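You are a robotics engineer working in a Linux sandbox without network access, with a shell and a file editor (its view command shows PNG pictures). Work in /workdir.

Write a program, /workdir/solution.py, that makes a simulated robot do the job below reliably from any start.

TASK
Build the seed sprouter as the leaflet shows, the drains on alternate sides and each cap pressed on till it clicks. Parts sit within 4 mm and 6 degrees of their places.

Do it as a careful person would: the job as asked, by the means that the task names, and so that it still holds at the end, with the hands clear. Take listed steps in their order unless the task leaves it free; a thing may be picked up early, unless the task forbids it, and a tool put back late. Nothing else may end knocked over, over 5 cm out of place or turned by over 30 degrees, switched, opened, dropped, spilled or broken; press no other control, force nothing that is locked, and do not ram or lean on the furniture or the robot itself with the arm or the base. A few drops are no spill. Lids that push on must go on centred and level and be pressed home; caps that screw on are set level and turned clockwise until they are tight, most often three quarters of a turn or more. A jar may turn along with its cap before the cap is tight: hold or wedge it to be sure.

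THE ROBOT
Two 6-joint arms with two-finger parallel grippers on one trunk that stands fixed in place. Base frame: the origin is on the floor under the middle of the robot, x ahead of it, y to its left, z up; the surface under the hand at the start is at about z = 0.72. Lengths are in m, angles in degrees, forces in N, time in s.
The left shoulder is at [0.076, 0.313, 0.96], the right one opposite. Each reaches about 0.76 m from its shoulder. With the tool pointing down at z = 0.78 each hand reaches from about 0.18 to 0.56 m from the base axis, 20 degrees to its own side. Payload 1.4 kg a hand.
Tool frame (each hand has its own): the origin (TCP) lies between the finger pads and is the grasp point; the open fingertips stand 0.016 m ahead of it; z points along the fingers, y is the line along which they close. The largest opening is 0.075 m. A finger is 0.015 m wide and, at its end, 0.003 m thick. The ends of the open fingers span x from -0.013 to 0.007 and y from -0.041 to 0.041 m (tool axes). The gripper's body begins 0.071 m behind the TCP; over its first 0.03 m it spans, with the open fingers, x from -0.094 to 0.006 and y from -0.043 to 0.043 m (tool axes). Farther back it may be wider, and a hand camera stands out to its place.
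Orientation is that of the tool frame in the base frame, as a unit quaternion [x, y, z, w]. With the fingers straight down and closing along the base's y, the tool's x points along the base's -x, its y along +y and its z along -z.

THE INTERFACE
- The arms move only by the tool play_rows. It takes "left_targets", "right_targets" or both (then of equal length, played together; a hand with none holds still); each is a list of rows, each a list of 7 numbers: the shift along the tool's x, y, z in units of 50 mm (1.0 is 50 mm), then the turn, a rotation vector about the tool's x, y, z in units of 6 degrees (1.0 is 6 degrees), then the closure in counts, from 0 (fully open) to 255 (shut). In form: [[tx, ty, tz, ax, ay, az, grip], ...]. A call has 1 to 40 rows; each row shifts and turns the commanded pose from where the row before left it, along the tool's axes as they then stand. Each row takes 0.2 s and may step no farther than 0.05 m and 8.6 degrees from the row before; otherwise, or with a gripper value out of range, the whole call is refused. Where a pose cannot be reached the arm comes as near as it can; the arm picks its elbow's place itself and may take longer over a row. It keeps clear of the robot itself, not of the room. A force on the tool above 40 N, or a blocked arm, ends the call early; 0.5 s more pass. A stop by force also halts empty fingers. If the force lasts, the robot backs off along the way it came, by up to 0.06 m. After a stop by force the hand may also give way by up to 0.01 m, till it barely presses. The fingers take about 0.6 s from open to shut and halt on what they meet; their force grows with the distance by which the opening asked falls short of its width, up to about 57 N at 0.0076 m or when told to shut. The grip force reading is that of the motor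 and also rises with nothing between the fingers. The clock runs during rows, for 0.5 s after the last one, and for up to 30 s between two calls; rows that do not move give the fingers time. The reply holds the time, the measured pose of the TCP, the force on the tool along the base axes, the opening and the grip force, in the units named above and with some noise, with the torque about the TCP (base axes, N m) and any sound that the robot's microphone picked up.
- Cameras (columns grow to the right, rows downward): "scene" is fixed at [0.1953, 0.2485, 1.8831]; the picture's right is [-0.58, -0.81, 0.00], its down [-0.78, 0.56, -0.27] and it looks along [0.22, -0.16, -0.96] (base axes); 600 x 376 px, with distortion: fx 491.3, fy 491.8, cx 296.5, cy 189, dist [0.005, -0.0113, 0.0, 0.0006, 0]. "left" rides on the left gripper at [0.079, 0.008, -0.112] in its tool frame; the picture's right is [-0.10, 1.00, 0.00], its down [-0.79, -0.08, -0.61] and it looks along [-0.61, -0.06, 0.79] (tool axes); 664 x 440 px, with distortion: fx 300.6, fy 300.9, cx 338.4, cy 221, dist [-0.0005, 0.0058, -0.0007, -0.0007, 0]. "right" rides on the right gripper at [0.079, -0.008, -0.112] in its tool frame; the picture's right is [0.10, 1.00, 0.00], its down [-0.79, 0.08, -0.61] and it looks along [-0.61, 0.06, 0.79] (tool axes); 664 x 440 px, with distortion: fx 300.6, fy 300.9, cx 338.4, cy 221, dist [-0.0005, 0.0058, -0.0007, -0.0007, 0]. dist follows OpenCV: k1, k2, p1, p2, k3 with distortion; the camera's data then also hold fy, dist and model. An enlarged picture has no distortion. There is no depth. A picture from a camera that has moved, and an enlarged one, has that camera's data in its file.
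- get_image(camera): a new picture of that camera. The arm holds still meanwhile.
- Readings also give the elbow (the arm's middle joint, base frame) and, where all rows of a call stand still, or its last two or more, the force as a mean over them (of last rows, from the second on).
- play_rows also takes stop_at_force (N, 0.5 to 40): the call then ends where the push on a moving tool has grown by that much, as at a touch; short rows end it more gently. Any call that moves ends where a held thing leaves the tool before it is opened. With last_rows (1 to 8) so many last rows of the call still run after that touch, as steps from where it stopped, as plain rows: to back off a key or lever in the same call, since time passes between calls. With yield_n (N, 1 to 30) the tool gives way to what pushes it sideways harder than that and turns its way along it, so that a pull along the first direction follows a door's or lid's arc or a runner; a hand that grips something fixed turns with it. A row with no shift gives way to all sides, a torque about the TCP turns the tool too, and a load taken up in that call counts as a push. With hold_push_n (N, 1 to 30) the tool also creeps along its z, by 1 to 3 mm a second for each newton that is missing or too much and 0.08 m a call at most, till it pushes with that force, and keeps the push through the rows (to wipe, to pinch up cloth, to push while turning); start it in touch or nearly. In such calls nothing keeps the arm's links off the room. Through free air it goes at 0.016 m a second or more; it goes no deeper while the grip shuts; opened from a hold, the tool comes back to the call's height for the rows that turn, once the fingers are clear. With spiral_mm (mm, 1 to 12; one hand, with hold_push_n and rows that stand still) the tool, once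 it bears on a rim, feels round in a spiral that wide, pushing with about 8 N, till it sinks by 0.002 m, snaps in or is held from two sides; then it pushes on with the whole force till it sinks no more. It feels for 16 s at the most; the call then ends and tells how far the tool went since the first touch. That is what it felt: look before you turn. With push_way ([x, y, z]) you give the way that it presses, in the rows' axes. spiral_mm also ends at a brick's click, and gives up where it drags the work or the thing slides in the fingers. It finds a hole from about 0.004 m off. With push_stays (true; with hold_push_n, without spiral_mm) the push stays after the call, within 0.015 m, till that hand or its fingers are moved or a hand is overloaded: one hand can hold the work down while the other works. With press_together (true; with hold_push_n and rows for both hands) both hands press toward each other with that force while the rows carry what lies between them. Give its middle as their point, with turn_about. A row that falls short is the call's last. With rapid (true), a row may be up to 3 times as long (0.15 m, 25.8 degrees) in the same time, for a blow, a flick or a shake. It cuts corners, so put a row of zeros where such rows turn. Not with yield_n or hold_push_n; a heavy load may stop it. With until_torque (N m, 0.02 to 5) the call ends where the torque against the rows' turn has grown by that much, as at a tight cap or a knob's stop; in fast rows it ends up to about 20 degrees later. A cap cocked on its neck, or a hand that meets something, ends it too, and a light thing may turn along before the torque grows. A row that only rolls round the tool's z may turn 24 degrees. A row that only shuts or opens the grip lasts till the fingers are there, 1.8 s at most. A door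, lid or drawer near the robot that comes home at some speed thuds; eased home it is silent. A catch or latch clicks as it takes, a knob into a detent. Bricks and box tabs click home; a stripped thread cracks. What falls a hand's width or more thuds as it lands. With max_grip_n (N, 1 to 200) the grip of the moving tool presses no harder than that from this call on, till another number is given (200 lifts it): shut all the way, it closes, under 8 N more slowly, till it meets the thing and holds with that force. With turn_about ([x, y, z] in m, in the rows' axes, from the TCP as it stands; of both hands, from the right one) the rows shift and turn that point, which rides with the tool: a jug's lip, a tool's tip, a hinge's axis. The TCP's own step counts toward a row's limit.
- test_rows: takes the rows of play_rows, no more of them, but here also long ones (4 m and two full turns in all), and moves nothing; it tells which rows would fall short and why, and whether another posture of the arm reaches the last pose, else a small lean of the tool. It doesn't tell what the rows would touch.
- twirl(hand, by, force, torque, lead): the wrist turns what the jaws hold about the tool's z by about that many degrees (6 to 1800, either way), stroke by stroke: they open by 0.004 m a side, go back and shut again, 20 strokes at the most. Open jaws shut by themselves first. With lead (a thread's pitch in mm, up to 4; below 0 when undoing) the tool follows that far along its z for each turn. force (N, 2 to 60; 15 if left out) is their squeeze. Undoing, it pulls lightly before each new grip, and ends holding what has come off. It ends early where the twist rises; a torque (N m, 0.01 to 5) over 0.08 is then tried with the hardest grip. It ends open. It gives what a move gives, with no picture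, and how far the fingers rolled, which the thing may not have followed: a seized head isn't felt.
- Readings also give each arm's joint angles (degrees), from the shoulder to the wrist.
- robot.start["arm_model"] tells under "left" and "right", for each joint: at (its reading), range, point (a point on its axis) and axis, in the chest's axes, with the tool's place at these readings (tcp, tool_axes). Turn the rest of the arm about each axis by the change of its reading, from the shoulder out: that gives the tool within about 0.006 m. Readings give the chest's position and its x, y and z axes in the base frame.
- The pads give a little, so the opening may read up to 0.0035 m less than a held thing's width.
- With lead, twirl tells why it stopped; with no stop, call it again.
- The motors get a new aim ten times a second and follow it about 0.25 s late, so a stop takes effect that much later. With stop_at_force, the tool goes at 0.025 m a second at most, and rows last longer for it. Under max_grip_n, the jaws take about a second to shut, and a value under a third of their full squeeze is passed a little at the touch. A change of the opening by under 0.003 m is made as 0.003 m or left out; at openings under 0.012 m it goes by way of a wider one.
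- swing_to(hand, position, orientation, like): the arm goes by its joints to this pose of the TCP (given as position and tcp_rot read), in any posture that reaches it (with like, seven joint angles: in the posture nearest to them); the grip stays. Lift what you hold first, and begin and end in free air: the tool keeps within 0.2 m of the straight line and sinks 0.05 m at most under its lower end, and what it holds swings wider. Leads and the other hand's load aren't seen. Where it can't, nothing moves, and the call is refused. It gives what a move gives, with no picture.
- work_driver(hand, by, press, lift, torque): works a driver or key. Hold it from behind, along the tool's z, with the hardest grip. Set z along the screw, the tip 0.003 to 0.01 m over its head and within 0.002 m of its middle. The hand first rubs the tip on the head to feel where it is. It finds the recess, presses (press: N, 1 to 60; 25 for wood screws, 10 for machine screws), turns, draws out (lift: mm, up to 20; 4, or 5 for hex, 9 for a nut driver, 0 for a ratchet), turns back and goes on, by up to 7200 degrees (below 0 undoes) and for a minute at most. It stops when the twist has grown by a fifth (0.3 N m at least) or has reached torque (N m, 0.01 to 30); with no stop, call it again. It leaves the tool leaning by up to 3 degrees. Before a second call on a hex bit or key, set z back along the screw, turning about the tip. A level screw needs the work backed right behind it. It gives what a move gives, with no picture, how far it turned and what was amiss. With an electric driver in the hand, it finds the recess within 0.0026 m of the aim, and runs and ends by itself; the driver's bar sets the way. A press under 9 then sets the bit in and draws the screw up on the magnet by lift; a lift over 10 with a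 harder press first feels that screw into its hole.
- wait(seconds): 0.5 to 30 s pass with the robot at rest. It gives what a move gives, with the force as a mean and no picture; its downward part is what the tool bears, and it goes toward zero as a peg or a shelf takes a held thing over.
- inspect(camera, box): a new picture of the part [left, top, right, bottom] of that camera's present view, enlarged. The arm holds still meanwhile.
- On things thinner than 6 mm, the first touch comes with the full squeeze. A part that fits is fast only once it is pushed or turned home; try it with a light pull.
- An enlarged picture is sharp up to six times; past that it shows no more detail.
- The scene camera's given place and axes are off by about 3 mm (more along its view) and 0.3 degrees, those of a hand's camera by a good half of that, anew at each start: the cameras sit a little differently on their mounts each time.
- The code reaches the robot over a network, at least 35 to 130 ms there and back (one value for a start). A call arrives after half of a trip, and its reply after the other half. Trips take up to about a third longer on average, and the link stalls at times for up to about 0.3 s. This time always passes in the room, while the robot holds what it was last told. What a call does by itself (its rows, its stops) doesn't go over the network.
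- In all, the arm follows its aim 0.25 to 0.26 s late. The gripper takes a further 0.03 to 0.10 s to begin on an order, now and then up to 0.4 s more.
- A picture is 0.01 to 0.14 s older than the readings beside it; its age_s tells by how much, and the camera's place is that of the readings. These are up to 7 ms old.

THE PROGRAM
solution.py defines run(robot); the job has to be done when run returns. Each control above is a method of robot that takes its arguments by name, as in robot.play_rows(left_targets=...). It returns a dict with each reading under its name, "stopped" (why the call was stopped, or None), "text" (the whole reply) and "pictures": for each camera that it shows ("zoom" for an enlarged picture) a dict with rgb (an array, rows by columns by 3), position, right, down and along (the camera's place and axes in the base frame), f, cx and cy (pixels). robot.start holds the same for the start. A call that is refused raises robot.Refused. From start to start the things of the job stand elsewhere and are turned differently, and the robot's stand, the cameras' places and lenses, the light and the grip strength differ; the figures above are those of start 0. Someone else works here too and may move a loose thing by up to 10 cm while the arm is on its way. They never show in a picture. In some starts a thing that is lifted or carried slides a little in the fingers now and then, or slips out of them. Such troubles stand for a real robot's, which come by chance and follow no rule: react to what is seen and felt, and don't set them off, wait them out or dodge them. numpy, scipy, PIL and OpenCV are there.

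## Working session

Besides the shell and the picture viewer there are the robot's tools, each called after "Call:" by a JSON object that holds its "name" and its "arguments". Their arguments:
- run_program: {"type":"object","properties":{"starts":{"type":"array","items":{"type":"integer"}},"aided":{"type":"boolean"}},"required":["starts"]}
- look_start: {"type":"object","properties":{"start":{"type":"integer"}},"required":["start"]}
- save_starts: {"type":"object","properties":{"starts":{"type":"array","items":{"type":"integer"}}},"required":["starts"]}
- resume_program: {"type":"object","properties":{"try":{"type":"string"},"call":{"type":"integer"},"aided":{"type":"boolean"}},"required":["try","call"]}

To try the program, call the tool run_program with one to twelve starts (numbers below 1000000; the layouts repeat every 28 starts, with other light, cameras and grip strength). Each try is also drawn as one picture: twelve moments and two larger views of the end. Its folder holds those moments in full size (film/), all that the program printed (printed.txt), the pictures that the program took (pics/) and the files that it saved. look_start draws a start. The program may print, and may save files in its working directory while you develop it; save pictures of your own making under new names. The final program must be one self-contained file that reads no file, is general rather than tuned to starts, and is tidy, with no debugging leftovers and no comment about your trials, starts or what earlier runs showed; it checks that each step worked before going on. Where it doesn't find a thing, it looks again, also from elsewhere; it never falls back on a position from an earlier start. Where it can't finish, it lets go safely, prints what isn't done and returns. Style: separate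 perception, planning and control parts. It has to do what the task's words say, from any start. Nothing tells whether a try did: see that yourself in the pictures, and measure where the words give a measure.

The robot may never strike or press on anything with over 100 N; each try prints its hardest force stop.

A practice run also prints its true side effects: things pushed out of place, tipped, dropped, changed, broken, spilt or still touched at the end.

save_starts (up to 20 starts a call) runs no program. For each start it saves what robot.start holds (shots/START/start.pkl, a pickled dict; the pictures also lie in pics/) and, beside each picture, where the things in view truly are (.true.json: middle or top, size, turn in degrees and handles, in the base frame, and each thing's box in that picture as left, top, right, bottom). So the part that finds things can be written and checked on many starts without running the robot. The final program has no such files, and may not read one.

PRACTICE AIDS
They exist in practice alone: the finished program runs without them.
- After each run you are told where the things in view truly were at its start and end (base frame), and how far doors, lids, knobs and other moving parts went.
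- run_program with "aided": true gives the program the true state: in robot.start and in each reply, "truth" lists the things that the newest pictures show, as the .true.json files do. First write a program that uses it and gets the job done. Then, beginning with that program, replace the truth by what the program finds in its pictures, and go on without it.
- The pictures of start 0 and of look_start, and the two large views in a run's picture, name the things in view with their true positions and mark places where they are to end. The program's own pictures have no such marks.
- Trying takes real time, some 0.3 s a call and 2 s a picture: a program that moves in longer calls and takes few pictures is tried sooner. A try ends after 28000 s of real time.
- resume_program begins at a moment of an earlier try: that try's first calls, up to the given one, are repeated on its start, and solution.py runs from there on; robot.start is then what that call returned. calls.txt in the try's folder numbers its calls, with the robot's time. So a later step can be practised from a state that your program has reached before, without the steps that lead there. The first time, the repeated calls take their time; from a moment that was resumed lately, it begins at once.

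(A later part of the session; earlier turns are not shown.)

```bash
cd /workdir/dev; cat p5_plan.py
```

```text
# ======================================================================================
# Planning
# ======================================================================================

PICK_HEIGHTS = np.array([0, 30, 70]) * MM
# Plans that cost more than this are not tried.
DEAREST = 14.0
# Leans and rolls at which the shut fingertips bear on a level face with their rubber, or hook over a cap's far edge.
DRAG_STANCES = dict.fromkeys((LID, FLAT_DIVIDER), list(itertools.product((30, 38, 45, 52), (-110, -90, 90, 110))))
DRAG_STANCES.update(dict.fromkeys(CAPS, list(itertools.product((54, 58, 62, 66, 70), (-90, 90)))))
# Grasps that cost this much hold by the very tips, and serve only to bring a part nearer or to turn it up.
FRAIL = 5.0
# Tilts (degrees) at which a toppled cap may be set down. From the first three it rights itself.
CAP_TILTS = (0, 14, 28, 90, 115, 180)


def raised(frame, heights):
    """The frame, or array of frames, at each of these heights over its place."""
    return np.stack([shifted(frame, height * UP) for height in heights])


def pads_at(point, heading, lean):
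    """The tool pose that has the middle of the pads at this point (mm and degrees)."""
    return tool_pose(np.array(point) * MM, heading * DEG, lean * DEG) @ pose(None, -PADS)


def catches(tools, opening, bodies):
    """Whether, at each of these poses, one of the bodies lies between the fingers."""
    jaws = np.array([(0, y, z * MM) for y in np.arange(-opening / 2, opening / 2, 2 * MM) for z in (0, 8, 15)])
    return gaps(apply(tools, jaws), bodies, table=False).min(-1) < 0


def tips_at(point, heading, lean, roll):
    """The tool pose that has the lowest place of the shut fingertips at this point (lean and roll in degrees)."""
    tool = tool_pose(point, heading, lean * DEG) @ pose(rot_z(roll * DEG))
    heights = FINGERTIPS @ tool[2, :3]
    return tool @ pose(None, -FINGERTIPS[heights < heights.min() + 1.5 * MM].mean(0))


def drag_spots(part, way):
    """Where the fingertips may bear on a part to draw it this way, the best place first."""
    middle, outline = apply(part.frame, part.shape.middle), apply(part.frame, part.shape.points)
    top = np.r_[middle[:2], outline[:, 2].max()]
    if part.shape in CAPS:
        return [top - MM * UP - (((middle - outline) @ way).max() + beyond * MM) * way for beyond in (1.5, -1.5, -4.5)]
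    if part.shape is LID:
        corners = apply(part.frame, [(x * 46 * MM, y * 46 * MM, FLOOR * MM) for x in (-1, 1) for y in (-1, 1)])
        return [corners[np.argmax(corners @ way)]]
    return [top - 4 * MM * way]


class Grasps:
    """The ways to hold a shape. Tools holds poses in the part's frame, by grasp and by turn of symmetry."""

    def __init__(self, shape, width, ways):
        self.width = width * MM
        self.approach, self.release = self.width + 15 * MM, max(self.width + 8 * MM, 14 * MM)
        self.turns = np.array([pose(rot_z(turn)) for turn in np.arange(0, 359 * DEG, shape.period or 15 * DEG)])
        self.tools = self.turns[None] @ np.array([tool for tool, _ in ways])[:, None]
        self.costs = np.array([cost for _, cost in ways])


@functools.lru_cache(maxsize=None)
def grasps_of(shape):
    """Trays are pinched by a wall, dividers by their faces or edges, the lid by its knob and caps by their sides."""
    leans = (0, 10, 20, 30, 38, 45, 49, 52, 55)
    if shape in TRAYS:
        stances = ((0, 30), (10, 30), (20, 30), (30, 30), (36, 31), (40, 33), (43, 35), (47, 35))
        return Grasps(shape, 3, [(pose(rot_z(side * DEG)) @ pads_at((offset, 63.5, height), heading, lean),
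                                  (lean / 40) ** 2 + (offset / 45) ** 2)
                                 for side in (0, 90, 180, 270) for heading in (0, 180)
                                 for offset in (-45, -38, -22, 0, 22, 38, 45) for lean, height in stances])
    if shape is DIVIDER:
        return Grasps(shape, 3, [(pads_at((0, offset, 17), 90, lean), (lean / 35) ** 2 + (offset / 25) ** 2)
                                 for offset in range(-33, 34, 11) for lean in leans])
    if shape is FLAT_DIVIDER:
        return Grasps(shape, 22, [(tips_at((0, offset * MM, 3 * MM), 90 * DEG, lean, 0),
                                   (lean / 25) ** 2 + ((abs(offset) - 36) / 25) ** 2)
                                  for offset in range(-48, 49, 12) for lean in leans[:5]])
    if shape is LID:
        return Grasps(shape, 32, [(pads_at((0, 0, 24.5), heading, lean), (lean / 45) ** 2)
                                  for heading in range(0, 90, 10) for lean in leans + (58,)])
    height = 15 if shape is SIPHON_CAP else 13
    ways = [(pads_at((0, 0, height), 0, lean), (lean / 30) ** 2) for lean in leans]
    ways += [(pads_at((-short, 0, height + 1), 0, lean), FRAIL + short / 3)
             for short in (2.5, 5) for lean in (53, 55, 56.5)]
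    ways += [(tool_pose(shape.middle, 0, lean * DEG) @ pose(None, (0, 0, -11.5 * MM)), FRAIL + 2)
             for lean in range(-180, 180, 10)]
    return Grasps(shape, shape.size[0] / MM, ways)


class Seat:
    """Where a part is to go: a pose on a base part, or on the table when there is no base.

    Gates are the heights over the seat just before the part meets an edge that it has to pass, from
    the top down. At the entry's height it is free.
    """

    def __init__(self, base, offset, gates, entry):
        self.base, self.offset, self.gates, self.entry = base, offset, gates, entry
        self.heights = np.array([0.0, gates[-1], entry, max(entry, 45 * MM)])

    @property
    def frame(self):
        return self.base.frame @ self.offset if self.base else self.offset

    def moved(self, change):
        return Seat(self.base, self.offset @ change, self.gates, self.entry)


def table_seat(frame):
    return Seat(None, frame, [6 * MM], PICK_HEIGHTS[-1])


def seat_on(base, shape, side):
    """The seat of a shape on this base. For a tray, side is the bearing of its drain in degrees."""
    if shape is DIVIDER:
        return Seat(base, upright(0, 0, FLOOR * MM), [35 * MM, 25.5 * MM], 60 * MM)
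    if shape is SIPHON_CAP:
        return Seat(base, upright(DRAIN * MM, 0, FLOOR * MM), [16 * MM], 55 * MM)
    if shape is VENT_CAP:
        return Seat(base, upright(0, 0, 30 * MM), [13.5 * MM], 38 * MM)
    turn = 0 if side is None else 90 * round(wrap(side * DEG - yaw_of(base.frame)) / (90 * DEG))
    return Seat(base, upright(0, 0, base.shape.size[2] - FOOT * MM, turn * DEG), [11 * MM], 35 * MM)


class Source:
    """Where a part can be had: a known part itself, or a divider at an offset from it.

    The rest is what stays behind.
    """

    def __init__(self, part, offset=None, rest=None):
        self.part, self.rest = part, rest
        self.shape, self.offset = (part.shape, pose()) if offset is None else (DIVIDER, offset)


class Carry:
    """One hand takes a part with a grasp (the tool in the part's frame) and brings it to a seat."""

    def __init__(self, cost, hand, grasp, seat):
        self.cost, self.hand, self.grasp, self.seat = cost, hand, grasp, seat


class Planner:
    """Chooses grasps, lookouts and routes. It keeps the arms over the ground that the parts stood on."""

    def __init__(self, world):
        self.world = world
        self.ground = np.array([(x, y) for x in (-0.2, 0.3) for y in (-0.45, 0.45)])
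        self.fence = None
        self.reconsider(0)

    def reconsider(self, setbacks):
        """After setbacks, postures get extra costs at random, so that other ones are tried."""
        self.setbacks, self.whim = setbacks, np.random.default_rng(setbacks).normal(0, 2, 6)

    def mark_ground(self):
        """Adds the parts' present places to the ground that is known to be free of tall things."""
        corners = [apply(part.frame, part.shape.corners)[:, :2] for part in self.world.loose()]
        self.ground = np.vstack([self.ground] + corners)
        self.fence = ConvexHull(self.ground).equations

    def overhang(self, points):
        """How far beyond the known ground the points are."""
        if self.fence is None:
            return np.zeros(points.shape[:-1])
        return (points[..., :2] @ self.fence[:, :2].T + self.fence[:, 2]).max(-1)

    def cloud(self, hand, joints, opening, load=None, stride=1):
        """For each posture the points that cover arm, gripper and load, and the room each needs."""
        points, room = (values[::stride] for values in gripper_cloud(round(opening, 3)))
        if load:
            outline = apply(load.frame, load.shape.points[load.shape.kinds != RING][::3])
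            points, room = np.vstack([points, outline]), np.r_[room, np.zeros(len(outline))]
        balls, points = self.world.links_at(hand, joints), apply(self.world.tools_at(hand, joints), points)
        return np.concatenate([points, balls], 1), np.r_[room, np.full(balls.shape[1], LINK_RADIUS)]

    def arm_gaps(self, hand, joints):
        """A function that gives the distance of points from this arm in any of these postures."""
        points, room = self.cloud(hand, joints, self.world.opening[hand], self.world.held(hand), stride=3)
        trees = [(cKDTree(points[:, chosen].reshape(-1, 3)), radius)
                 for chosen, radius in ((room < LINK_RADIUS, 8 * MM), (room >= LINK_RADIUS, 1.4 * LINK_RADIUS))]
        return lambda places: np.min([tree.query(places, distance_upper_bound=0.22)[0] - radius
                                      for tree, radius in trees], 0)

    def clearance(self, hand):
        """How far the arm and its load are from the table and the parts."""
        world, load = self.world, self.world.held(hand)
        points, room = self.cloud(hand, world.joints(hand)[None], world.opening[hand], load, stride=3)
        return (gaps(points, world.bodies(without=[load])) - room).min()

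    def strain(self, hand, tools, heights=(0.0,)):
        """The cost of the postures for each tool pose raised by these heights; infinite out of reach."""
        joints = self.world.joints_for(hand, raised(tools, heights))
        slack = ARMS[hand].slack(joints).min(0) / DEG
        cost = 2 * np.maximum(1 - slack / 22, 0) ** 2 + (joints[0, ..., 5] / 2.2) ** 2 + (joints[0, ..., 4] / 1.2) ** 2
        cost += 0.4 * min(self.setbacks, 3) * (1 + np.sin(joints[0] @ self.whim))
        return np.where(slack > 2, cost, np.inf)

    def risk(self, hand, tool, heights, opening, bodies, least=1.2 * MM):
        """The cost of how near the hand comes to things on its way straight down to this pose.

        The fingers may come near to things and graze the table; the gripper's bulk and the arm need more room.
        """
        points, room = self.cloud(hand, self.world.joints_for(hand, raised(tool, heights)), opening)
        gap = gaps(points, bodies + [(STAND, pose())], table=False) - room
        floor = (points[..., 2] - room).min() - TABLE
        beyond = max((self.overhang(points) + room).max() - 10 * MM, 0)
        if gap.min() < least or floor < -MM or beyond > 70 * MM:
            return np.inf
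        nearest, bulk = min(gap.min(), floor), gap[:, room > 0].min()
        return 4 * math.exp(-nearest / (3 * MM)) + 7 * math.exp(-bulk / (7 * MM)) + (beyond / (30 * MM)) ** 2

    def _safest(self, hand, tools, strains, heights, opening, bodies, bound):
        """Of these tool poses the one of least strain and risk, as cost and index."""
        best = (np.inf, None)
        for index in np.argsort(strains):
            if strains[index] >= min(bound, best[0]):
                break
            cost = strains[index] + self.risk(hand, tools[index], heights, opening, bodies)
            if cost < best[0]:
                best = (cost, index)
        return best

    def carry(self, shape, start, seat, bodies, bound=np.inf, hands=HANDS):
        """The best single carry from start to the seat, or None. Bodies are the other parts."""
        grasps, best = grasps_of(shape), None
        picks, places = start @ grasps.tools, seat.frame @ grasps.tools
        for hand in hands:
            taking, leaving = self.strain(hand, picks, PICK_HEIGHTS), self.strain(hand, places, seat.heights)
            least = np.where(bool(seat.base) & (grasps.costs >= FRAIL), np.inf,
                             grasps.costs + taking.min(1) + leaving.min(1))
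            for way in np.argsort(least):
                if least[way] >= bound:
                    break
                strains = np.where(catches(picks[way], grasps.approach, bodies), np.inf, taking[way])
                cost, pick = self._safest(hand, picks[way], strains, PICK_HEIGHTS, grasps.approach,
                                          bodies + [(shape, start)], bound - least[way] + taking[way].min())
                if pick is None:
                    continue
                cost += grasps.costs[way]
                more, place = self._safest(hand, places[way], leaving[way], seat.heights, grasps.release,
                                           bodies + [(shape, seat.frame)], bound - cost)
                if cost + more < bound:
                    bound, turn = cost + more, grasps.turns[place] @ grasps.turns[pick].T
                    best = Carry(bound, hand, grasps.tools[way, pick], seat.moved(turn))
        return best

    def placing(self, part, seats):
        """Of these seats, turned in any way that suits the held part, the one that its hand reaches best; or None."""
        grasps, bodies = grasps_of(part.shape), self.world.bodies(without=[part])
        seats = [seat.moved(turn) for seat in seats for turn in grasps.turns]
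        tools = [seat.frame @ inverse(part.frame) for seat in seats]
        strains = [self.strain(part.hand, tool, seat.heights) for seat, tool in zip(seats, tools)]
        best, bound = None, np.inf
        for index in np.argsort(strains):
            if strains[index] >= bound:
                break
            seat = seats[index]
            cost = strains[index] + self.risk(part.hand, tools[index], seat.heights, grasps.release, bodies, -2 * MM)
            if cost < bound:
                best, bound = seat, cost
        return best

    def rests(self, shape, near, bodies, tilt=0):
        """Seats on free places of the table. A tilt (degrees) is toward an arm or away from it."""
        seats = []
        for x, y, _ in self.free_spots(shape, near, bodies):
            bearing = math.atan2(y - math.copysign(ARMS["left"].base[1], y), x - ARMS["left"].base[0])
            for yaw in (bearing, bearing + math.pi) if tilt else np.arange(0, shape.period or DEG, 45 * DEG):
                seats.append(table_seat(rested(shape, rot_z(yaw) @ rot_y(tilt * DEG), (x, y, TABLE))))
        return seats

    def resting(self, part):
        """The best place on the table for a held part, as upright as it can be; or None."""
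        bodies, near = self.world.bodies(without=[part]), self.world.frame(part)[:3, 3]
        seats = (self.placing(part, self.rests(part.shape, near, bodies, tilt))
                 for tilt in CAP_TILTS if part.shape in CAPS or not tilt)
        return next(filter(None, seats), None)

    def free_spots(self, shape, near, bodies):
        """A few places on the table, well within reach, with room for the part whichever way it is turned."""
        grid = np.array([(x, y, TABLE + 15 * MM)
                         for x in np.arange(0.28, 0.64, 0.02) for y in np.arange(-0.4, 0.56, 0.02)])
        radius = length(shape.size[:2]) / 2
        room = np.min([other.distance(apply(inverse(frame), grid)) - (45 * MM if other in (DISH, *CAPS) else 30 * MM)
                       for other, frame in bodies], 0)
        grid = grid[(room > radius - 15 * MM * (shape not in CAPS)) & (self.overhang(grid) < -radius)]
        reach = np.min([np.linalg.norm(grid[:, :2] - arm.base[:2], axis=1) for arm in ARMS.values()], 0)
        spots = []
        for spot in grid[np.argsort(np.abs(reach - 0.38) + 0.2 * np.linalg.norm(grid - near, axis=1))]:
            if len(spots) < 4 and all(length(spot - other) > 0.09 for other in spots):
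                spots.append(spot)
        return spots

    def relay(self, shape, start, seat, bodies, bound=np.inf):
        """The first carry of the best way that sets the part down on the table once, or None."""
        best, detour = None, 2.5
        for rest in self.rests(shape, start[:3, 3], bodies):
            second = self.carry(shape, rest.frame, seat, bodies, bound - detour)
            first = second and self.carry(shape, start, rest, bodies, bound - detour - second.cost)
            if first:
                first.cost = bound = first.cost + second.cost + detour
                best = first
        return best

    def sources(self, shape):
        """Where a part of this shape can be had. One that was left badly seated on the stack comes first."""
        found = [Source(part) for part in self.world.loose(shape)]
        if shape is DIVIDER and not found:
            found = [Source(part, upright(slot * MM, 0, 8 * MM),
                            holder_shape(tuple(other for other in part.shape.slots if other != slot)))
                     for part in self.world.loose() if part.shape in HOLDERS for slot in part.shape.slots]
        return [source for source in found if source.part.frame[2, 3] > TABLE + 25 * MM] or found

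    def fetch(self, shape, seat):
        """The best source for the seat, and the carry that takes the part there or to a halfway rest; or twice None."""
        for part in self.world.loose(FLAT_DIVIDER) if shape is DIVIDER else ():
            if carry := self.rescue(part, []):
                return Source(part), carry
        best, bound = (None, None), DEAREST
        for plan in (self.carry,) if shape is DIVIDER else (self.carry, self.relay):
            for source in self.sources(shape):
                bodies = self.world.bodies(without=[source.part])
                if source.rest:
                    bodies.append((source.rest, source.part.frame))
                carry = plan(shape, source.part.frame @ source.offset, seat, bodies, bound)
                if carry:
                    best, bound = (source, carry), carry.cost
        return best

    def within_reach(self, shape, frame, bodies):
        """Whether a hand could take a part that stands there, among these bodies."""
        grasps = grasps_of(shape)
        picks = (frame @ grasps.tools[grasps.costs < FRAIL]).reshape(-1, 4, 4)
        bodies = bodies + [(shape, frame)]
        for hand in HANDS:
            strains = self.strain(hand, picks, PICK_HEIGHTS)
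            if any(self.risk(hand, picks[index], PICK_HEIGHTS, grasps.approach, bodies) < 3
                   for index in np.argsort(strains)[:np.isfinite(strains).sum()]):
                return True
        return False

    def rescue(self, part, later, shunned=()):
        """The best carry of the part to a place on the table where the later bodies won't bar it; or None.

        The place is also clear of the shunned bodies.
        """
        bodies, best = self.world.bodies(without=[part]), None
        for tilt in CAP_TILTS[:-1] if toppled(part.frame) else (0,):
            for rest in () if best else self.rests(part.shape, part.frame[:3, 3], bodies + list(shunned), tilt):
                if self.within_reach(part.shape, levelled(rest.frame, TABLE), later):
                    bound = best.cost if best else DEAREST + 2 * FRAIL
                    best = self.carry(part.shape, part.frame, rest, bodies, bound) or best
        return best

    def meeting(self, part, seat):
        """How a divider that is held by its edges gets into the other hand by its faces, and so to the seat.

        Gives the pose of the giving tool, and the source and the carry of the taking one; or None.
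        """
        world, giver, taker = self.world, part.hand, other_hand(part.hand)
        places = itertools.product((0.3, 0.38, 0.46), (-0.1, 0.0, 0.1), (0.9, 0.97))
        offers = [(upright(*place, yaw * DEG), edge)
                  for place in places for yaw in range(0, 360, 30) for edge in ON_EDGE]
        tools = np.array([frame @ inverse(part.frame @ edge) for frame, edge in offers])
        strains, bodies = self.strain(giver, tools), world.bodies(without=[part])
        best, bound = None, DEAREST
        for index in np.argsort(strains)[:60]:
            (frame, edge), tool = offers[index], tools[index]
            cost = strains[index] + self.risk(giver, tool, (0.0,), world.opening[giver], bodies, 30 * MM)
            others = bodies + [gripper_body(tool, world.opening[giver])]
            if carry := cost < bound and self.carry(DIVIDER, frame, seat, others, bound - cost, [taker]):
                joints = world.joints_for(taker, raised(frame @ carry.grasp, PICK_HEIGHTS))
                points, room = self.cloud(taker, joints, 0.0, stride=4)
                between = self.arm_gaps(giver, world.joints_for(giver, tool[None]))(points) - 1.4 * room
                cost += carry.cost + 6 * max(1 - between[:, room > 0].min() / (60 * MM), 0) ** 2
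                if cost < bound:
                    best, bound = (tool, Source(part, edge), carry), cost
        return best

    def drag(self, part, later):
        """The best way to draw a part within reach by pressing on it with the fingertips, as a carry; or None."""
        bodies, best, bound = self.world.bodies(without=[part]), None, DEAREST
        outline = apply(part.frame, part.shape.points)
        for hand, aside, distance in itertools.product(HANDS, (0, -25, 25, -50, 50), (45 * MM, 70 * MM, 95 * MM)):
            bearing = math.atan2(*(part.frame[:3, 3] - ARMS[hand].base)[1::-1])
            way = -rot_z(bearing + aside * DEG)[:, 0]
            room = gaps(outline + np.linspace(0.2, 1.1, 10)[:, None, None] * distance * way, bodies, table=False).min()
            stances = list(itertools.product(enumerate(drag_spots(part, way)), DRAG_STANCES[part.shape]))
            tools = np.array([tips_at(spot, bearing, lean, roll) for (_, spot), (lean, roll) in stances])
            costs = self.strain(hand, tools, PICK_HEIGHTS)
            costs += [2.5 * rank + (lean / 40) ** 2 for (rank, _), (lean, _) in stances]
            costs += (aside / 40) ** 2 + distance / (50 * MM) + 4 * math.exp(-room / (10 * MM))
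            free = room > min(4 * MM, gaps(outline, bodies, table=False).min())
            end = levelled(shifted(part.frame, (distance - 10 * MM) * way), TABLE)
            if free and costs.min() < bound and self.within_reach(part.shape, end, later):
                for tool, cost in zip(tools[costs < bound], costs[costs < bound]):
                    cost += max(self.risk(hand, shifted(tool, share * distance * way), PICK_HEIGHTS, 0.0, bodies)
                                for share in (0, 0.5, 1))
                    if cost < bound:
                        seat = table_seat(shifted(part.frame, distance * way))
                        best, bound = Carry(cost, hand, inverse(part.frame) @ tool, seat), cost
        return best

    def lookout(self, hand, part, seat):
        """A pose from which this hand's camera watches the other hand bring the part to its seat, or None."""
        world, worker = self.world, part.hand
        frames = raised(seat.frame, seat.heights)
        tools = frames @ inverse(part.frame)
        apart = self.arm_gaps(worker, np.vstack([world.joints_for(worker, tools), world.joints(worker)]))
        target = frames[1, :3, 3] + part.shape.middle / 2
        bearing = math.atan2(*(target - ARMS[hand].base)[1::-1])
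        along = (tools[1] @ world.mount(worker))[:3, 3] - target
        along = math.atan2(along[1], along[0])
        poses, costs = [], []
        choices = range(-75, 76, 15), (32, 42, 52, 62), (0.23, 0.28, 0.33, 0.39), (-26, 0, 26), (10, 22)
        for side, slope, distance, turn, above in itertools.product(*choices):
            heading = bearing + side * DEG
            tool = tool_pose(target, heading + turn * DEG, (52 - slope + above) * DEG)
            sight = rot_z(heading) @ rot_y(slope * DEG)[:, 0]
            poses.append(shifted(tool, -distance * sight - tool[:3, :3] @ world.mount(hand)[:3, 3]))
            costs.append(8 * (distance - 0.23) + ((slope - 46) / 22) ** 2
                         + math.cos(heading - along) ** 2 * (part.shape not in TRAYS))
        poses = np.array(poses)
        costs = np.array(costs) + self.strain(hand, poses)
        bodies, best, bound = world.bodies(without=[part]), None, np.inf
        for index in np.argsort(costs):
            if costs[index] >= bound:
                break
            points, room = self.cloud(hand, world.joints_for(hand, poses[index][None]), 0.0, stride=4)
            between = (apart(points) - 1.4 * room).min()
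            if between < 18 * MM or (self.overhang(points) + room).max() > 30 * MM \
                    or (gaps(points, bodies + [(STAND, pose())]) - room).min() < 35 * MM:
                continue
            view = world.mask(world.lens[hand].moved(poses[index] @ world.mount(hand)),
                              {hand: poses[index], worker: tools[1]})
            cost = costs[index] + 4 * (1 - shown_share(view, part.shape, frames[1], bodies))
            cost += 3 * (1 - shown_share(view, seat.base.shape, seat.base.frame))
            if part.shape in CAPS:
                cost += 2.5 * max(1 - shown_share(view, DISH, world.dish().frame, bodies) / 0.3, 0)
            cost += (3 + 3 * self.setbacks) * max(1 - between / (70 * MM), 0) ** 2
            if cost < bound and self.route(hand, poses[index]) is not None:
                best, bound = poses[index], cost
        return best

    def route(self, hand, tool):
        """Readings that lead the tool, with what it holds, through free air to this pose, and the gap at each; or None.

        Where an end is tight, the gap should widen with the distance from it.
        """
        world, arm, other = self.world, ARMS[hand], other_hand(hand)
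        load, start, goal = world.held(hand), world.joints(hand), world.joints_for(hand, tool)
        bodies = world.bodies(without=[load, world.held(other)]) + [(STAND, pose())]
        apart = self.arm_gaps(other, world.joints(other)[None])

        def leg(first, last):
            return np.linspace(first, last, 2 + int(np.abs(last - first).max() / (3 * DEG)))

        def measure(joints):
            points, room = self.cloud(hand, joints, world.opening[hand], load, stride=4)
            gap = np.minimum(gaps(points, bodies), apart(points) - 5 * MM) - room
            return points[:, ::20], gap.min(-1), (self.overhang(points) + room).max()

        def lack(first, last):
            points, gap, beyond = measure(leg(first, last))
            remoteness = np.linalg.norm(points[:, None] - end_points, axis=-1).mean(-1)
            wanted = np.minimum((end_gaps - 2 * MM + 0.3 * remoteness).min(-1), 25 * MM)
            if gap.min() < min(end_gaps.min() - 5 * MM, 2 * MM):
                return np.inf
            return max((wanted - gap).max(), 0.3 * (beyond - max(end_overhang, 0) - 12 * MM), 0.0)

        def detours(joints):
            rises = [(0, back, fold, -back - fold, 0, 0)
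                     for back in (-7, -15, -26, -40, -58) for fold in (-15, 0, 15, 35)]
            vias = np.clip(joints + np.array(rises) * DEG, arm.LOW + 3 * DEG, arm.HIGH - 3 * DEG)
            return [(via, lack(joints, via)) for via in (joints, *vias)]

        end_points, end_gaps, end_overhang = measure(np.stack([start, goal]))
        if end_gaps[1] < 0:
            return None
        ways = [(0, 0, start, goal)]
        if lack(start, goal):
            direct = length(goal - start)
            ways = [(length(a - start) + length(b - a) + length(goal - b) - direct, max(lack_a, lack_b), a, b)
                    for (a, lack_a), (b, lack_b) in itertools.product(detours(start), detours(goal))]
        best, bound = None, 12.0
        for extra, lacking, a, b in sorted(ways, key=lambda way: way[0] + 400 * way[1]):
            if extra + 400 * lacking >= bound:
                break
            cost = extra + 400 * max(lacking, lack(a, b))
            if cost < bound:
                best, bound = np.vstack([leg(start, a), leg(a, b), leg(b, goal)]), cost
        return None if best is None else (arm.chain(best)[0], measure(best)[1])
```

```bash
cd /workdir/dev; cat p6_motion.py; sed -n 1,290p p7_job.py
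```

```text
# ======================================================================================
# Control
# ======================================================================================


class Mishap(Exception):
    """Something went wrong that another attempt may mend."""


def size_of(miss, radius=0.07):
    """How far a step moves a thing of this radius, with its height counting half."""
    return max(length(miss[:2]), abs(miss[2]) / 2, radius * length(miss[3:]))


class Motion:
    """Moves one arm at a time. In free air a hand is taken to be at its aim; in touch the aim is kept."""

    ROW_SHIFT, ROW_TURN, ROWS = 46 * MM, 8.2 * DEG, 40
    HOP = 8 * MM
    TOUCH = 5.5

    def __init__(self, robot, world, planner):
        self.robot, self.world, self.planner = robot, world, planner
        self.closure = {hand: 0 for hand in HANDS}
        self.aims = {}
        self.clicked = False

    def play(self, hand, steps):
        """Plays steps (shift and turn in the tool's axes), and listens."""
        rows = [[float(v) for v in np.r_[step[:3] / (50 * MM), step[3:] / (6 * DEG)]] + [self.closure[hand]]
                for step in steps]
        try:
            reply = self.robot.play_rows(**{hand + "_targets": rows})
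        except self.robot.Refused as refusal:
            raise Mishap(f"a move of the {hand} arm was refused: {refusal}") from refusal
        self.world.note(reply)
        heard = [line for line in reply["text"].splitlines() if line.startswith("heard")]
        self.clicked |= any(word in line for line in heard for word in ("snap", "click"))
        if reply["stopped"]:
            self.aims.pop(hand, None)
            raise Mishap(f"the {hand} arm was stopped: {reply['stopped']}")
        if "would meet the other arm" in reply["text"]:
            raise Mishap("the arms are in each other's way")

    def aim(self, hand):
        return self.aims.get(hand, self.world.read[hand])

    def lag(self, hand):
        """How far the tool stays over its aim, because something bears it."""
        return (self.world.read[hand] - self.aim(hand))[2, 3]

    def walk(self, hand, aims, in_touch=False):
        """Leads the aim through these poses, a row for each."""
        frames = [self.aim(hand)] + list(aims)
        steps = [step_between(pose(), inverse(a) @ b) for a, b in zip(frames, frames[1:])]
        self.aims.pop(hand, None)
        for first in range(0, len(steps), self.ROWS):
            self.play(hand, steps[first:first + self.ROWS])
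        if in_touch:
            self.aims[hand] = frames[-1]

    def eased(self, frames, pace):
        """Poses, one for a row, that pass along these frames, easing in and out.

        The pace is one for all steps or one for each.
        """
        steps = [step_between(a, b) for a, b in zip(frames, frames[1:])]
        sizes = np.array([max(length(step[:3]) / self.ROW_SHIFT, length(step[3:]) / self.ROW_TURN, 1e-6)
                          for step in steps])
        effort = np.r_[0, np.cumsum(sizes / pace)]
        shares = np.linspace(0, 1, 3 + int(1.5 * effort[-1]))[1:]
        progress = shares - np.sin(2 * math.pi * shares) / (4 * math.pi)
        marks = np.interp(effort[-1] * progress, effort, np.arange(len(frames)))
        indices = np.minimum(marks.astype(int), len(steps) - 1)
        return [nudged(frames[index], (mark - index) * steps[index]) for index, mark in zip(indices, marks)]

    def settle(self, hand, tool, within, tries=2):
        """Brings the tool to this pose, always from above, so that the joints' friction acts the same way."""
        goal = self.world.reading_for(hand, tool)
        for _ in range(tries):
            read = self.world.read[hand]
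            if size_of(step_between(read, goal)) < within:
                break
            over = shifted(goal, self.HOP * UP)
            pause = [over] if over[2, 3] > read[2, 3] else []
            self.walk(hand, self.eased([self.aim(hand), over], 0.35) + pause + self.eased([over, goal], 0.2))
            if self.world.force[hand][2] > self.TOUCH and (self.world.read[hand] - goal)[2, 3] > 2 * MM:
                self.lift(hand, 2 * self.HOP)
                raise Mishap(f"the {hand} hand has met something on its way down")

    def lift(self, hand, height):
        """Takes any push off the tool, and raises it."""
        read = self.world.read[hand]
        self.walk(hand, self.eased([self.aim(hand), read, shifted(read, height * UP)], 0.35))

    def back_off(self, hand, distance):
        """Takes any push off the tool, and draws it back along the fingers."""
        read = self.world.read[hand]
        self.walk(hand, self.eased([self.aim(hand), read @ pose(None, -distance * UP)], 0.35))

    def inch(self, hand, shift):
        """Moves the aim by a small shift, in touch or nearly."""
        self.walk(hand, [shifted(self.aim(hand), share * shift) for share in (0.5, 1.0)], in_touch=True)

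    def push(self, hand, readings, force):
        """Passes along these readings with a push straight down: each soft joint aims as far beyond as it gives."""
        aims = [ARMS[hand].straining(reading, -force * UP) for reading in readings]
        self.walk(hand, self.eased([self.aim(hand), *aims], 0.3), in_touch=True)

    def travel(self, hand, tool):
        """Brings the tool through free air to this pose, slowly where the way is tight."""
        if size_of(step_between(self.world.tool(hand), tool), 0.15) > 8 * MM:
            route = self.planner.route(hand, tool)
            if route is None:
                raise Mishap(f"no free way for the {hand} arm")
            frames, clearances = route
            self.walk(hand, self.eased([self.aim(hand), *frames], np.clip(clearances / (25 * MM), 0.35, 1.0)))

    def grip(self, hand, opening):
        closure = int(round(255 * (1 - opening / WIDEST)))
        if closure != self.closure[hand]:
            self.closure[hand] = closure
            self.play(hand, np.zeros((2, 6)))
# Poses to look from: swing toward the arm's own side, distance from its axis, height and lean.
VIEWPOINTS = {"left": ((-42, 0.25, 1.0, 3), (-12, 0.23, 1.01, 0), (22, 0.22, 1.01, 0),
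                       (14, 0.40, 1.0, 15), (-12, 0.42, 1.0, 15), (-35, 0.42, 1.0, 15)),
              "right": ((-40, 0.25, 1.0, 3), (-28, 0.42, 1.0, 15), (0, 0.42, 1.0, 15), (-5, 0.23, 1.01, 0))}
PARKED = (10, 0.23, 0.99, 10)
KIT = [DISH, SEED_TRAY, SEED_TRAY, SEED_TRAY, WATER_TRAY, LID, holder_shape(HOLDER_SLOTS), VENT_CAP] + [SIPHON_CAP] * 4


def viewpoint(hand, swing, distance, z, lean):
    heading = ARMS[hand].side * swing * DEG
    return tool_pose(np.r_[ARMS[hand].base[:2] + distance * rot_z(heading)[:2, 0], z], heading, lean * DEG)


class Scout:
    """Moves the cameras about to find the kit's parts, and to find them again when they are gone."""

    def __init__(self, world, eyes, planner, motion):
        self.world, self.eyes, self.planner, self.motion = world, eyes, planner, motion
        self.missing, self.fallen = list(KIT), False
        self.last_loss = np.array([0.5, 0.0, TABLE])
        self.dice = np.random.default_rng(0)

    def park(self, hand):
        self.motion.travel(hand, viewpoint(hand, *PARKED))

    def scan(self, camera, wanted=None):
        """Looks for the missing parts, or only for the wanted ones, from where the camera is."""
        for shape in self.eyes.scan(camera, wanted or self.missing, self.fallen):
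            self.missing.remove(shape)
        self.fallen &= bool(self.missing)
        self.planner.mark_ground()

    def scan_from(self, hand, view):
        """Scans from a viewpoint, or from where the hand is if it can't get there."""
        try:
            self.park(other_hand(hand))
            self.motion.grip(hand, 0.0)
            self.motion.travel(hand, viewpoint(hand, *view))
        except Mishap as mishap:
            print(mishap)
        self.scan(hand)

    def survey(self):
        """Looks over the whole table.

        The dish, as the scene camera sees it, gives the hands' cameras a first bearing.
        """
        for hand in HANDS:
            self.motion.grip(hand, 0.0)
            self.park(hand)
        if DISH in self.missing:
            self.scan("scene", [DISH])
        for hand in HANDS:
            for view in VIEWPOINTS[hand]:
                self.scan_from(hand, view)
        self.park("right")
        for part in self.world.parts:
            if part.shape in (DISH, *TRAYS):
                self.eyes.look("scene", part)
        self.eyes.find_fixtures()

    def search(self):
        """Looks for what is missing: from where the cameras are, from the viewpoints, and from near them."""
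        def remoteness(choice):
            camera = self.world.lens[choice[0]].moved(viewpoint(choice[0], *choice[1]) @ self.world.mount(choice[0]))
            return length(camera.project(self.last_loss) - camera.centre) + 1000 * length(camera.eye - self.last_loss)

        for camera in HANDS + ("scene",):
            if self.missing:
                self.scan(camera)
        choices = [(hand, view) for hand in HANDS if not self.world.held(hand) for view in VIEWPOINTS[hand]]
        choices.sort(key=remoteness)
        for stray in (0, 1):
            for hand, view in choices:
                if self.missing:
                    self.scan_from(hand, view + stray * self.dice.uniform(-1, 1, 4) * (14, 0.04, 0.0, 6))
            if self.missing:
                self.fallen = True
                self.scan("scene")

    def forget(self, part):
        """Counts the part as missing. Unless it stood on the table and can't topple, it may now lie any way round."""
        self.last_loss = (self.world.frame(part)[:3, 3] + part.picked_at) / 2 if part.hand else part.frame[:3, 3]
        off_table = bool(part.hand) or self.last_loss[2] > TABLE + 3 * MM or tilt_of(part.frame) > 2 * DEG
        self.fallen |= off_table or part.shape in CAPS
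        self.world.parts.remove(part)
        self.missing.append(kind_of(part.shape))

    def find_stack(self, camera, top):
        """Looks for the stack, which is not where it was."""
        if not any(self.eyes.follow(eye, top) for eye in (camera, "scene", other_hand(camera))) and not top.built:
            self.forget(top)

    def check_around(self, hand, place, without):
        """Makes sure that the loose parts near a place, where the hand is about to go down, have not been moved."""
        for part in self.world.loose():
            if part is not without and length((part.frame[:3, 3] - place)[:2]) < 0.17 + part.shape.size[1] / 2:
                looks = []
                for camera in (hand, "scene", other_hand(hand)):
                    if True not in looks and self.eyes.in_view(camera, part):
                        looks.append(self.eyes.look(camera, part, nudge(part), self.eyes.SURE))
                if False in looks and True not in looks:
                    self.forget(part)
                    raise Mishap(f"the {part.shape.name} has been moved")


class Handler:
    """Takes, drags, sets down and fits single parts, and checks each move in pictures."""

    def __init__(self, world, eyes, planner, motion, scout):
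        self.world, self.eyes, self.planner, self.motion, self.scout = world, eyes, planner, motion, scout
        self.wary = True

    def approach(self, part, hand, grasp, heights):
        """Comes down to the grasp by these heights, measuring the part at each."""
        def above(height):
            return shifted(self.world.frame(part) @ grasp, height * UP)

        self.motion.travel(hand, above(heights[0]))
        for height in heights:
            within, first = 1.5 * MM + 0.07 * height, height == heights[0]
            if height < 20 * MM and self.world.vagueness(hand, part) > 4 * MM:
                self.give_up(part, f"the {part.shape.name} cannot be made out")
            for _ in range(3):
                self.motion.settle(hand, above(height), within)
                there = self.eyes.look(hand, part, nudge(part), self.eyes.SURE if first else 0.5)
                if there is False:
                    self.give_up(part, f"the {part.shape.name} is not where it was")
                if size_of(step_between(self.world.tool(hand), above(height))) < within:
                    break
            if first and self.wary:
                self.scout.check_around(hand, above(0.0)[:3, 3], there and part)

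    def give_up(self, part, reason):
        """Stops reaching for a part, which then has to be found anew unless the other hand has it."""
        if not part.hand:
            self.scout.forget(part)
        raise Mishap(reason)

    def touch_down(self, part, hand, grasp, beyond):
        """Comes down to a grasp, and aims so far beyond it that the fingertips bear lightly on something."""
        self.approach(part, hand, grasp, (PICK_HEIGHTS[-1], 25 * MM, 6 * MM))
        self.motion.inch(hand, ((part.frame @ grasp - self.world.tool(hand))[2, 3] - beyond) * UP)

    def take(self, source, carry):
        """Takes the part that the source offers, from where it stands or from the other hand, and gives it."""
        world, motion, hand, grasps = self.world, self.motion, carry.hand, grasps_of(source.shape)
        part, giver = source.part, source.part.hand
        if not giver:
            self.scout.park(other_hand(hand))
        motion.grip(hand, grasps.approach)
        if source.shape is FLAT_DIVIDER:
            self.touch_down(part, hand, carry.grasp, 6.5 * MM)
        else:
            self.approach(part, hand, source.offset @ carry.grasp, PICK_HEIGHTS[::-1])
        motion.grip(hand, 0.0)
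        if not self.holds(hand, source.shape):
            motion.grip(hand, grasps.approach)
            self.give_up(part, f"the fingers missed the {source.shape.name}")
        if source.rest:
            part.shape, part = source.rest, world.add(source.shape, part.frame @ source.offset, spread(MM, DEG))
        else:
            part.shape, part.frame = source.shape, part.frame @ source.offset
        world.pinch(part, hand, carry.grasp)
        if source.shape is FLAT_DIVIDER:
            world.loosen(part, slide(part))
        if giver:
            motion.grip(giver, grasps_of(FLAT_DIVIDER).approach)
            motion.back_off(giver, 50 * MM)
        motion.lift(hand, PICK_HEIGHTS[-1])
        self.see_held(hand, part)
        return part

    def pass_over(self, part, seat):
        """Turns a divider that was picked up flat onto its edge, and takes it with the other hand.

        Tells whether there was a way.
        """
        meeting = self.planner.meeting(part, seat)
        if meeting:
            tool, source, carry = meeting
            self.scout.park(carry.hand)
            self.motion.travel(part.hand, tool)
            self.see_held(part.hand, part)
            self.take(source, carry)
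        return bool(meeting)

    def drag(self, part, carry):
        """Draws the part over the table with the tips of the shut fingers."""
        motion, hand = self.motion, carry.hand
        self.scout.park(other_hand(hand))
        motion.grip(hand, 0.0)
        self.touch_down(part, hand, carry.grasp, 3.5 * MM)
        start = self.world.read[hand]
        motion.push(hand, [start], 3.0)
        way = (carry.seat.frame - part.frame)[:3, 3]
        motion.push(hand, [shifted(start, share * way) for share in np.linspace(0, 1.1, 6)], 3.0)
        motion.lift(hand, PICK_HEIGHTS[-1])
        self.scout.forget(part)

    def holds(self, hand, shape):
        """Whether the fingers stand as far apart as they do on this shape."""
        opening = self.world.opening[hand]
        return opening > 0.8 * MM and abs(opening - grasps_of(shape).width) < 3.6 * MM

    def see_held(self, camera, part):
        """Measures a held part, which may have slid a little or far. Tells what a look tells."""
        self.feel_held(part)
        seen = self.eyes.look(camera, part, slide(part))
        return self.eyes.look(camera, part, slide(part, 2.5)) if seen is False else seen

    def feel_held(self, part):
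        if not self.holds(part.hand, part.shape):
            raise Mishap(f"the {part.shape.name} slipped out")

    def miss(self, part, seat, height=0.0):
        """The step from this height over the seat to where the part is."""
        step = step_between(shifted(seat.frame, height * UP), self.world.frame(part))
        step[5] *= bool(part.shape.period)
        return step

    def proud(self, part, seat):
        """How far the highest corner of the part stands over where it should be."""
        return (apply(self.world.frame(part), part.shape.corners) - apply(seat.frame, part.shape.corners))[:, 2].max()

    def sits(self, part, seat):
        """Whether a part sits on the seat. A divider gets more leeway, since it may lean and its ends are hidden."""
        weights = (0.6, 0.2, 1, 1, 0.5, 1) if part.shape is DIVIDER else 1
        miss = axes_of(seat.frame).T @ self.miss(part, seat) * weights
        return length(miss[:2]) < 2.8 * MM and abs(self.proud(part, seat)) < 4 * MM and length(miss[3:]) < 4.5 * DEG

    def bring(self, part, seat, height, within):
        """Brings the held part to this height over its seat."""
        self.motion.settle(part.hand, shifted(seat.frame, height * UP) @ inverse(part.frame), within)

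    def lower(self, part, seat):
        """Lowers the part till something bears it.

        A cap goes in short steps, so that it presses little if it catches.
        """
        stride, give = (2.5 * MM, 2.8 * MM) if part.shape in CAPS else (5 * MM, 4 * MM)
        for _ in range(14):
            left = self.miss(part, seat)[2]
            if left < -5 * MM or self.motion.lag(part.hand) > (1.2 * MM if left < 2 * MM else give):
                break
            self.motion.inch(part.hand, -min(stride, max(left + 0.5 * MM, 2 * MM)) * UP)

    def plumb(self, hand, base, watcher):
        """By the cap that the hand holds, draws the layers within their play till the top one is over the dish."""
        dish, creep = self.world.dish(), on_table(DISH, 1.5 * MM, 0.5 * DEG)
        for _ in range(6):
            self.world.loosen(base, creep)
            if not self.eyes.look(watcher, base, nudge(base)):
                return
            self.world.loosen(dish, creep, [part for part in self.world.parts if part.built and part is not base])
            astray = self.eyes.look(watcher, dish) is False
            offset = (dish.frame - base.frame)[:3, 3] * (1, 1, 0)
            if astray or length(offset) < 1.2 * MM:
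                return
            self.motion.inch(hand, offset * min(1.0, 3 * MM / length(offset)))

    def watch(self, part, base, watcher):
        """Measures the held part against its base, and makes sure that both are as expected."""
        self.feel_held(part)
        seen = there = None
        if part.shape not in (LID, *TRAYS) or watcher not in HANDS:
            there = self.eyes.look(part.hand, base, nudge(base))
        if part.shape not in CAPS:
            seen, there = self.eyes.compare(watcher, part, base)
        if there is False:
            self.check_base(base, watcher)
        missed = not seen and self.see_held(watcher, part) is False
        if missed and watcher in HANDS and not self.see_held(part.hand, part):
            self.world.loosen(part, slide(part))
            raise Mishap(f"the {part.shape.name} is not seen in the fingers as expected")

    def check_base(self, base, watcher):
        """Makes sure that the part to build on is still where it was."""
        if self.eyes.look(watcher, base, nudge(base)) is False and watcher in HANDS:
            self.scout.find_stack(watcher, base)
            raise Mishap(f"the {base.shape.name} is not where it was")

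    def press(self, hand):
        """Presses straight down, harder and harder, till a click is heard or the push is as hard as a cap can need."""
        line = self.world.read[hand]
        for force in np.arange(6.0, 35.0, 3.5):
            line = shifted(line, (self.world.read[hand] - line)[2, 3] * UP)
            if not self.motion.clicked and self.world.force[hand][2] < 31:
                self.motion.push(hand, [line], force)
        self.motion.push(hand, [line], 0.0)
```

```bash
cd /workdir/dev; sed -n 291,560p p7_job.py; cat show.py
```

```text
    def let_go(self, part, seat):
        hand = part.hand
        self.world.hand_over(part, None)
        self.motion.grip(hand, grasps_of(part.shape).release)
        self.world.loosen(part, spread(MM, DEG))
        self.motion.lift(hand, seat.heights[-1])

    def carry_over(self, part, seat):
        """Carries the held part to where its way down to the seat begins."""
        self.scout.park(other_hand(part.hand))
        self.motion.travel(part.hand, shifted(seat.frame, seat.entry * UP) @ inverse(part.frame))
        self.see_held(part.hand, part)

    def set_down(self, part, seat):
        """Sets the held part down on the table, and measures where it has come to stand."""
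        hand = part.hand
        self.carry_over(part, seat)
        if self.wary:
            self.scout.check_around(hand, seat.frame[:3, 3], part)
        self.bring(part, seat, seat.gates[0], 1.5 * MM)
        self.lower(part, seat)
        self.let_go(part, seat)
        self.world.reset(part, levelled(part.frame, TABLE), nudge(part))
        if toppled(seat.frame) or self.eyes.look(hand, part) is False:
            self.scout.forget(part)

    def post_watcher(self, part, seat):
        """Sets the free hand where its camera sees the seat. Gives the camera that is to watch."""
        watcher = other_hand(part.hand)
        lookout = self.planner.lookout(watcher, part, seat)
        if lookout is None:
            self.scout.park(watcher)
            return "scene"
        self.motion.grip(watcher, 0.0)
        self.motion.travel(watcher, lookout)
        return watcher

    def align(self, part, seat, watcher, stops):
        """Leads the part down by these stops (height and leeway), measuring it against the base at each."""
        for height, within in stops:
            for grace in (0, 0, 0.3, 0.6, 1, 1, 1):
                self.bring(part, seat, height, 0.7 * within)
                self.watch(part, seat.base, watcher)
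                if size_of(self.miss(part, seat, height), part.shape.size[1] / 2) < within + grace * MM:
                    break
            else:
                raise Mishap(f"the {part.shape.name} does not line up")

    def insert(self, part, seat, watcher):
        """Lowers the part into its seat.

        Where it catches, it is lifted and lined up anew, a little farther aside each time.
        """
        stops = [(seat.entry, 5 * MM), (seat.gates[0] + 10 * MM, 2 * MM)]
        for count in 4 * self.planner.setbacks + np.arange(4):
            spiral = rot_z(137.5 * DEG * count)[:, 0] * math.sqrt(count % 16) * 0.45 * MM
            aside = pose(None, spiral) if part.shape in CAPS and not stops else pose()
            self.align(part, seat.moved(aside), watcher, stops + [(gate, 0.7 * MM) for gate in seat.gates])
            self.motion.clicked, stops = False, []
            self.lower(part, seat)
            if part.shape in CAPS:
                self.see_held(watcher, part)
            else:
                self.watch(part, seat.base, watcher)
            if self.proud(part, seat) < 4 * MM or self.motion.clicked:
                return
            self.motion.lift(part.hand, seat.gates[0])
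            self.world.loosen(part, slide(part, 0.4))
            self.world.loosen(seat.base, on_table(seat.base.shape, 1.5 * MM, DEG))
            self.check_base(seat.base, watcher)
        raise Mishap(f"the {part.shape.name} does not go in")

    def install(self, part, seat):
        """Fits the held part onto its seat, and checks that it sits there."""
        hand, base = part.hand, seat.base
        self.carry_over(part, seat)
        watcher = self.post_watcher(part, seat)
        self.check_base(base, watcher)
        self.insert(part, seat, watcher)
        if part.shape in CAPS:
            self.press(hand)
        fast = part.shape in CAPS and self.motion.clicked
        if fast and watcher in HANDS:
            self.plumb(hand, base, watcher)
        self.let_go(part, seat)
        self.eyes.look(watcher, base, nudge(base))
        if fast:
            self.world.reset(part, seat.frame, spread(0.5 * MM, 0.5 * DEG))
        else:
            self.check_seating(part, seat, (watcher, hand))

    def check_seating(self, part, seat, cameras):
        """Measures a part that was let go, and makes sure that it sits right. One good look at a divider will do."""
        for slack in (spread(2 * MM, 2 * DEG), spread(7 * MM, 7 * DEG)):
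            seen = False
            for camera in cameras:
                if not (seen and part.shape is DIVIDER and self.sits(part, seat)):
                    seen |= bool(self.eyes.look(camera, part, slack))
            if seen:
                break
        else:
            self.scout.forget(part)
            raise Mishap(f"the {part.shape.name} is not on its seat")
        if part.shape in CAPS:
            raise Mishap(f"the {part.shape.name} has not clicked")
        if not self.sits(part, seat):
            raise Mishap(f"the {part.shape.name} does not sit right")


# The leaflet's steps: the part, and for a tray the side of its drain (degrees from straight ahead).
LEAFLET = [(SEED_TRAY, -90), (DIVIDER, None), (SIPHON_CAP, None), (SEED_TRAY, 90), (DIVIDER, None), (SIPHON_CAP, None),
           (SEED_TRAY, -90), (DIVIDER, None), (SIPHON_CAP, None), (WATER_TRAY, 90), (SIPHON_CAP, None),
           (LID, None), (VENT_CAP, None)]


class Job:
    """Works through the leaflet, with several attempts at each step."""

    ATTEMPTS, DRAGS = 14, 7
    PATIENCE = 2700.0

    def __init__(self, robot):
        self.world = World(robot.start)
        self.eyes, self.planner = Eyes(robot, self.world), Planner(self.world)
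        self.motion = Motion(robot, self.world, self.planner)
        self.scout = Scout(self.world, self.eyes, self.planner, self.motion)
        self.handler = Handler(self.world, self.eyes, self.planner, self.motion, self.scout)
        self.stack, self.drags, self.shunted = [], 0, []

    def load(self):
        """The part that is held, or None."""
        return next((part for part in self.world.parts if part.hand), None)

    def top(self):
        """The part that the next one goes on."""
        if not self.stack and not self.world.loose(DISH):
            raise Mishap("the dish is not found")
        return (self.stack or self.world.loose(DISH))[-1]

    def lasting(self):
        """The bodies that will be in the way till the end."""
        return [(TOWER, levelled(self.top().frame, TABLE))] + self.world.fixtures

    def clear_way(self, part):
        """Brings the part nearer, or turns it up, if it is out of reach or would be once the sprouter has grown."""
        later = self.lasting()
        if part.shape in (DISH, DIVIDER, *HOLDERS) or self.planner.within_reach(part.shape, part.frame, later):
            return
        if carry := self.planner.rescue(part, later):
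            self.handler.set_down(self.handler.take(Source(part), carry), carry.seat)
        elif part.shape in DRAG_STANCES and self.drags < self.DRAGS and (carry := self.planner.drag(part, later)):
            self.drags += 1
            self.handler.drag(part, carry)
        if carry or self.make_room(part.frame[:3, 3], 0.14):
            self.scout.search()

    def make_room(self, place, radius):
        """Moves the nearest loose tray or lid away from a place where it may bar or hide a part.

        Tells whether it did.
        """
        distances = {part: length((part.frame[:3, 3] - place)[:2])
                     for part in self.world.loose() if part.shape in (LID, *TRAYS)}
        for part in sorted(distances, key=distances.get):
            if 0 < distances[part] < radius and self.shunted.count(part.shape) < 2:
                self.shunted.append(part.shape)
                shunned = [(part.shape, part.frame), (SIPHON_CAP, upright(*place[:2], TABLE))]
                if carry := self.planner.rescue(part, self.lasting(), shunned):
                    self.handler.set_down(self.handler.take(Source(part), carry), carry.seat)
                    return True
        return False

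    def attempt(self, shape, side):
        """Brings a step of the leaflet nearer to its end. Tells whether it is done."""
        self.scout.search()
        if not self.load():
            if self.scout.fallen and self.make_room(self.scout.last_loss, 0.2):
                self.scout.search()
            for part in self.world.loose():
                if part in self.world.parts and (self.planner.setbacks < 4 or kind_of(part.shape) is shape):
                    self.clear_way(part)
        part, goal = self.load(), seat_on(self.top(), shape, side)
        for loose, turn in itertools.product(self.world.loose(shape), grasps_of(shape).turns):
            if shape not in CAPS and self.handler.sits(loose, goal.moved(turn)):
                return self.tick_off(loose)
        if part:
            seat = None if self.planner.setbacks % 4 == 3 and part.shape is not DIVIDER else goal
        else:
            source, carry = self.planner.fetch(shape, goal)
            if not carry:
                for part in self.world.loose(shape):
                    self.make_room(part.frame[:3, 3], 0.18)
                raise Mishap(f"no {shape.name} is within reach")
            part, seat = self.handler.take(source, carry), carry.seat
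        if seat and part.shape is FLAT_DIVIDER and shape is DIVIDER and self.handler.pass_over(part, goal):
            seat = goal
        seat = seat and part.shape is shape and self.planner.placing(part, [seat])
        if seat and seat.base:
            self.handler.install(part, seat)
            return self.tick_off(part)
        self.put_away(part, seat)
        return False

    def tick_off(self, part):
        """Counts a part as built in."""
        self.top().built = part.built = True
        self.stack += [part] * (part.shape in (LID, *TRAYS))
        return True

    def put_away(self, part, seat=None):
        """Sets the held part down on the table."""
        seat = seat or self.planner.resting(part)
        if not seat:
            raise Mishap(f"there is no free place for the {part.shape.name}")
        self.handler.set_down(part, seat)

    def recover(self):
        """Notes what has left the fingers, and gets the hands clear."""
        for hand in HANDS:
            part = self.world.held(hand)
            if part and not self.handler.holds(hand, part.shape):
                self.scout.forget(part)
            if self.planner.clearance(hand) < 15 * MM:
                self.motion.lift(hand, 55 * MM)

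    def persist(self, action, attempts, until=np.inf):
        """Repeats an action, recovering from mishaps, till it tells that it is done or the time is up.

        Tells whether it did.
        """
        troubled, setbacks = False, 0
        for _ in range(attempts):
            if self.world.time > until:
                break
            self.handler.wary = setbacks < attempts // 2
            self.planner.reconsider(setbacks)
            try:
                if troubled:
                    self.recover()
                troubled = False
                if action():
                    return True
            except Mishap as mishap:
                print(mishap)
                troubled, setbacks = True, setbacks + 1
        return False

    def finish(self):
        """Sets down what is still held, and takes both hands away."""
        if self.load():
            self.put_away(self.load())
        for hand in HANDS:
            self.scout.park(hand)
        return True

    def run(self):
        """Builds the sprouter as far as it can, tells what isn't done, and ends with the hands clear."""
        self.persist(lambda: self.scout.survey() or True, 2)
        for index, (shape, side) in enumerate(LEAFLET):
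            if not self.persist(lambda: self.attempt(shape, side), self.ATTEMPTS, self.PATIENCE):
                print("Not done:", ", ".join(shape.name for shape, _ in LEAFLET[index:]))
                break
        else:
            print("The sprouter is built.")
        self.persist(lambda: self.recover() or self.finish(), 3)


def run(robot):
    Job(robot).run()
from lib import *
# show.py run scale cols n n n..
R=records(sys.argv[1]); ims=[]
for n in sys.argv[4:]:
    k=int(n.split(':')[1]) if ':' in n else 0
    r=[r for r in R if r.n==int(n.split(':')[0])][k]; p=picture_of(r)
    ims.append(label(overlay(p,[(r.shape,r.frame)],float(sys.argv[2]),r.others),'%s %s'%(n,r.cam)))
montage(ims,'/workdir/tmp/a.png',int(sys.argv[3]))
```

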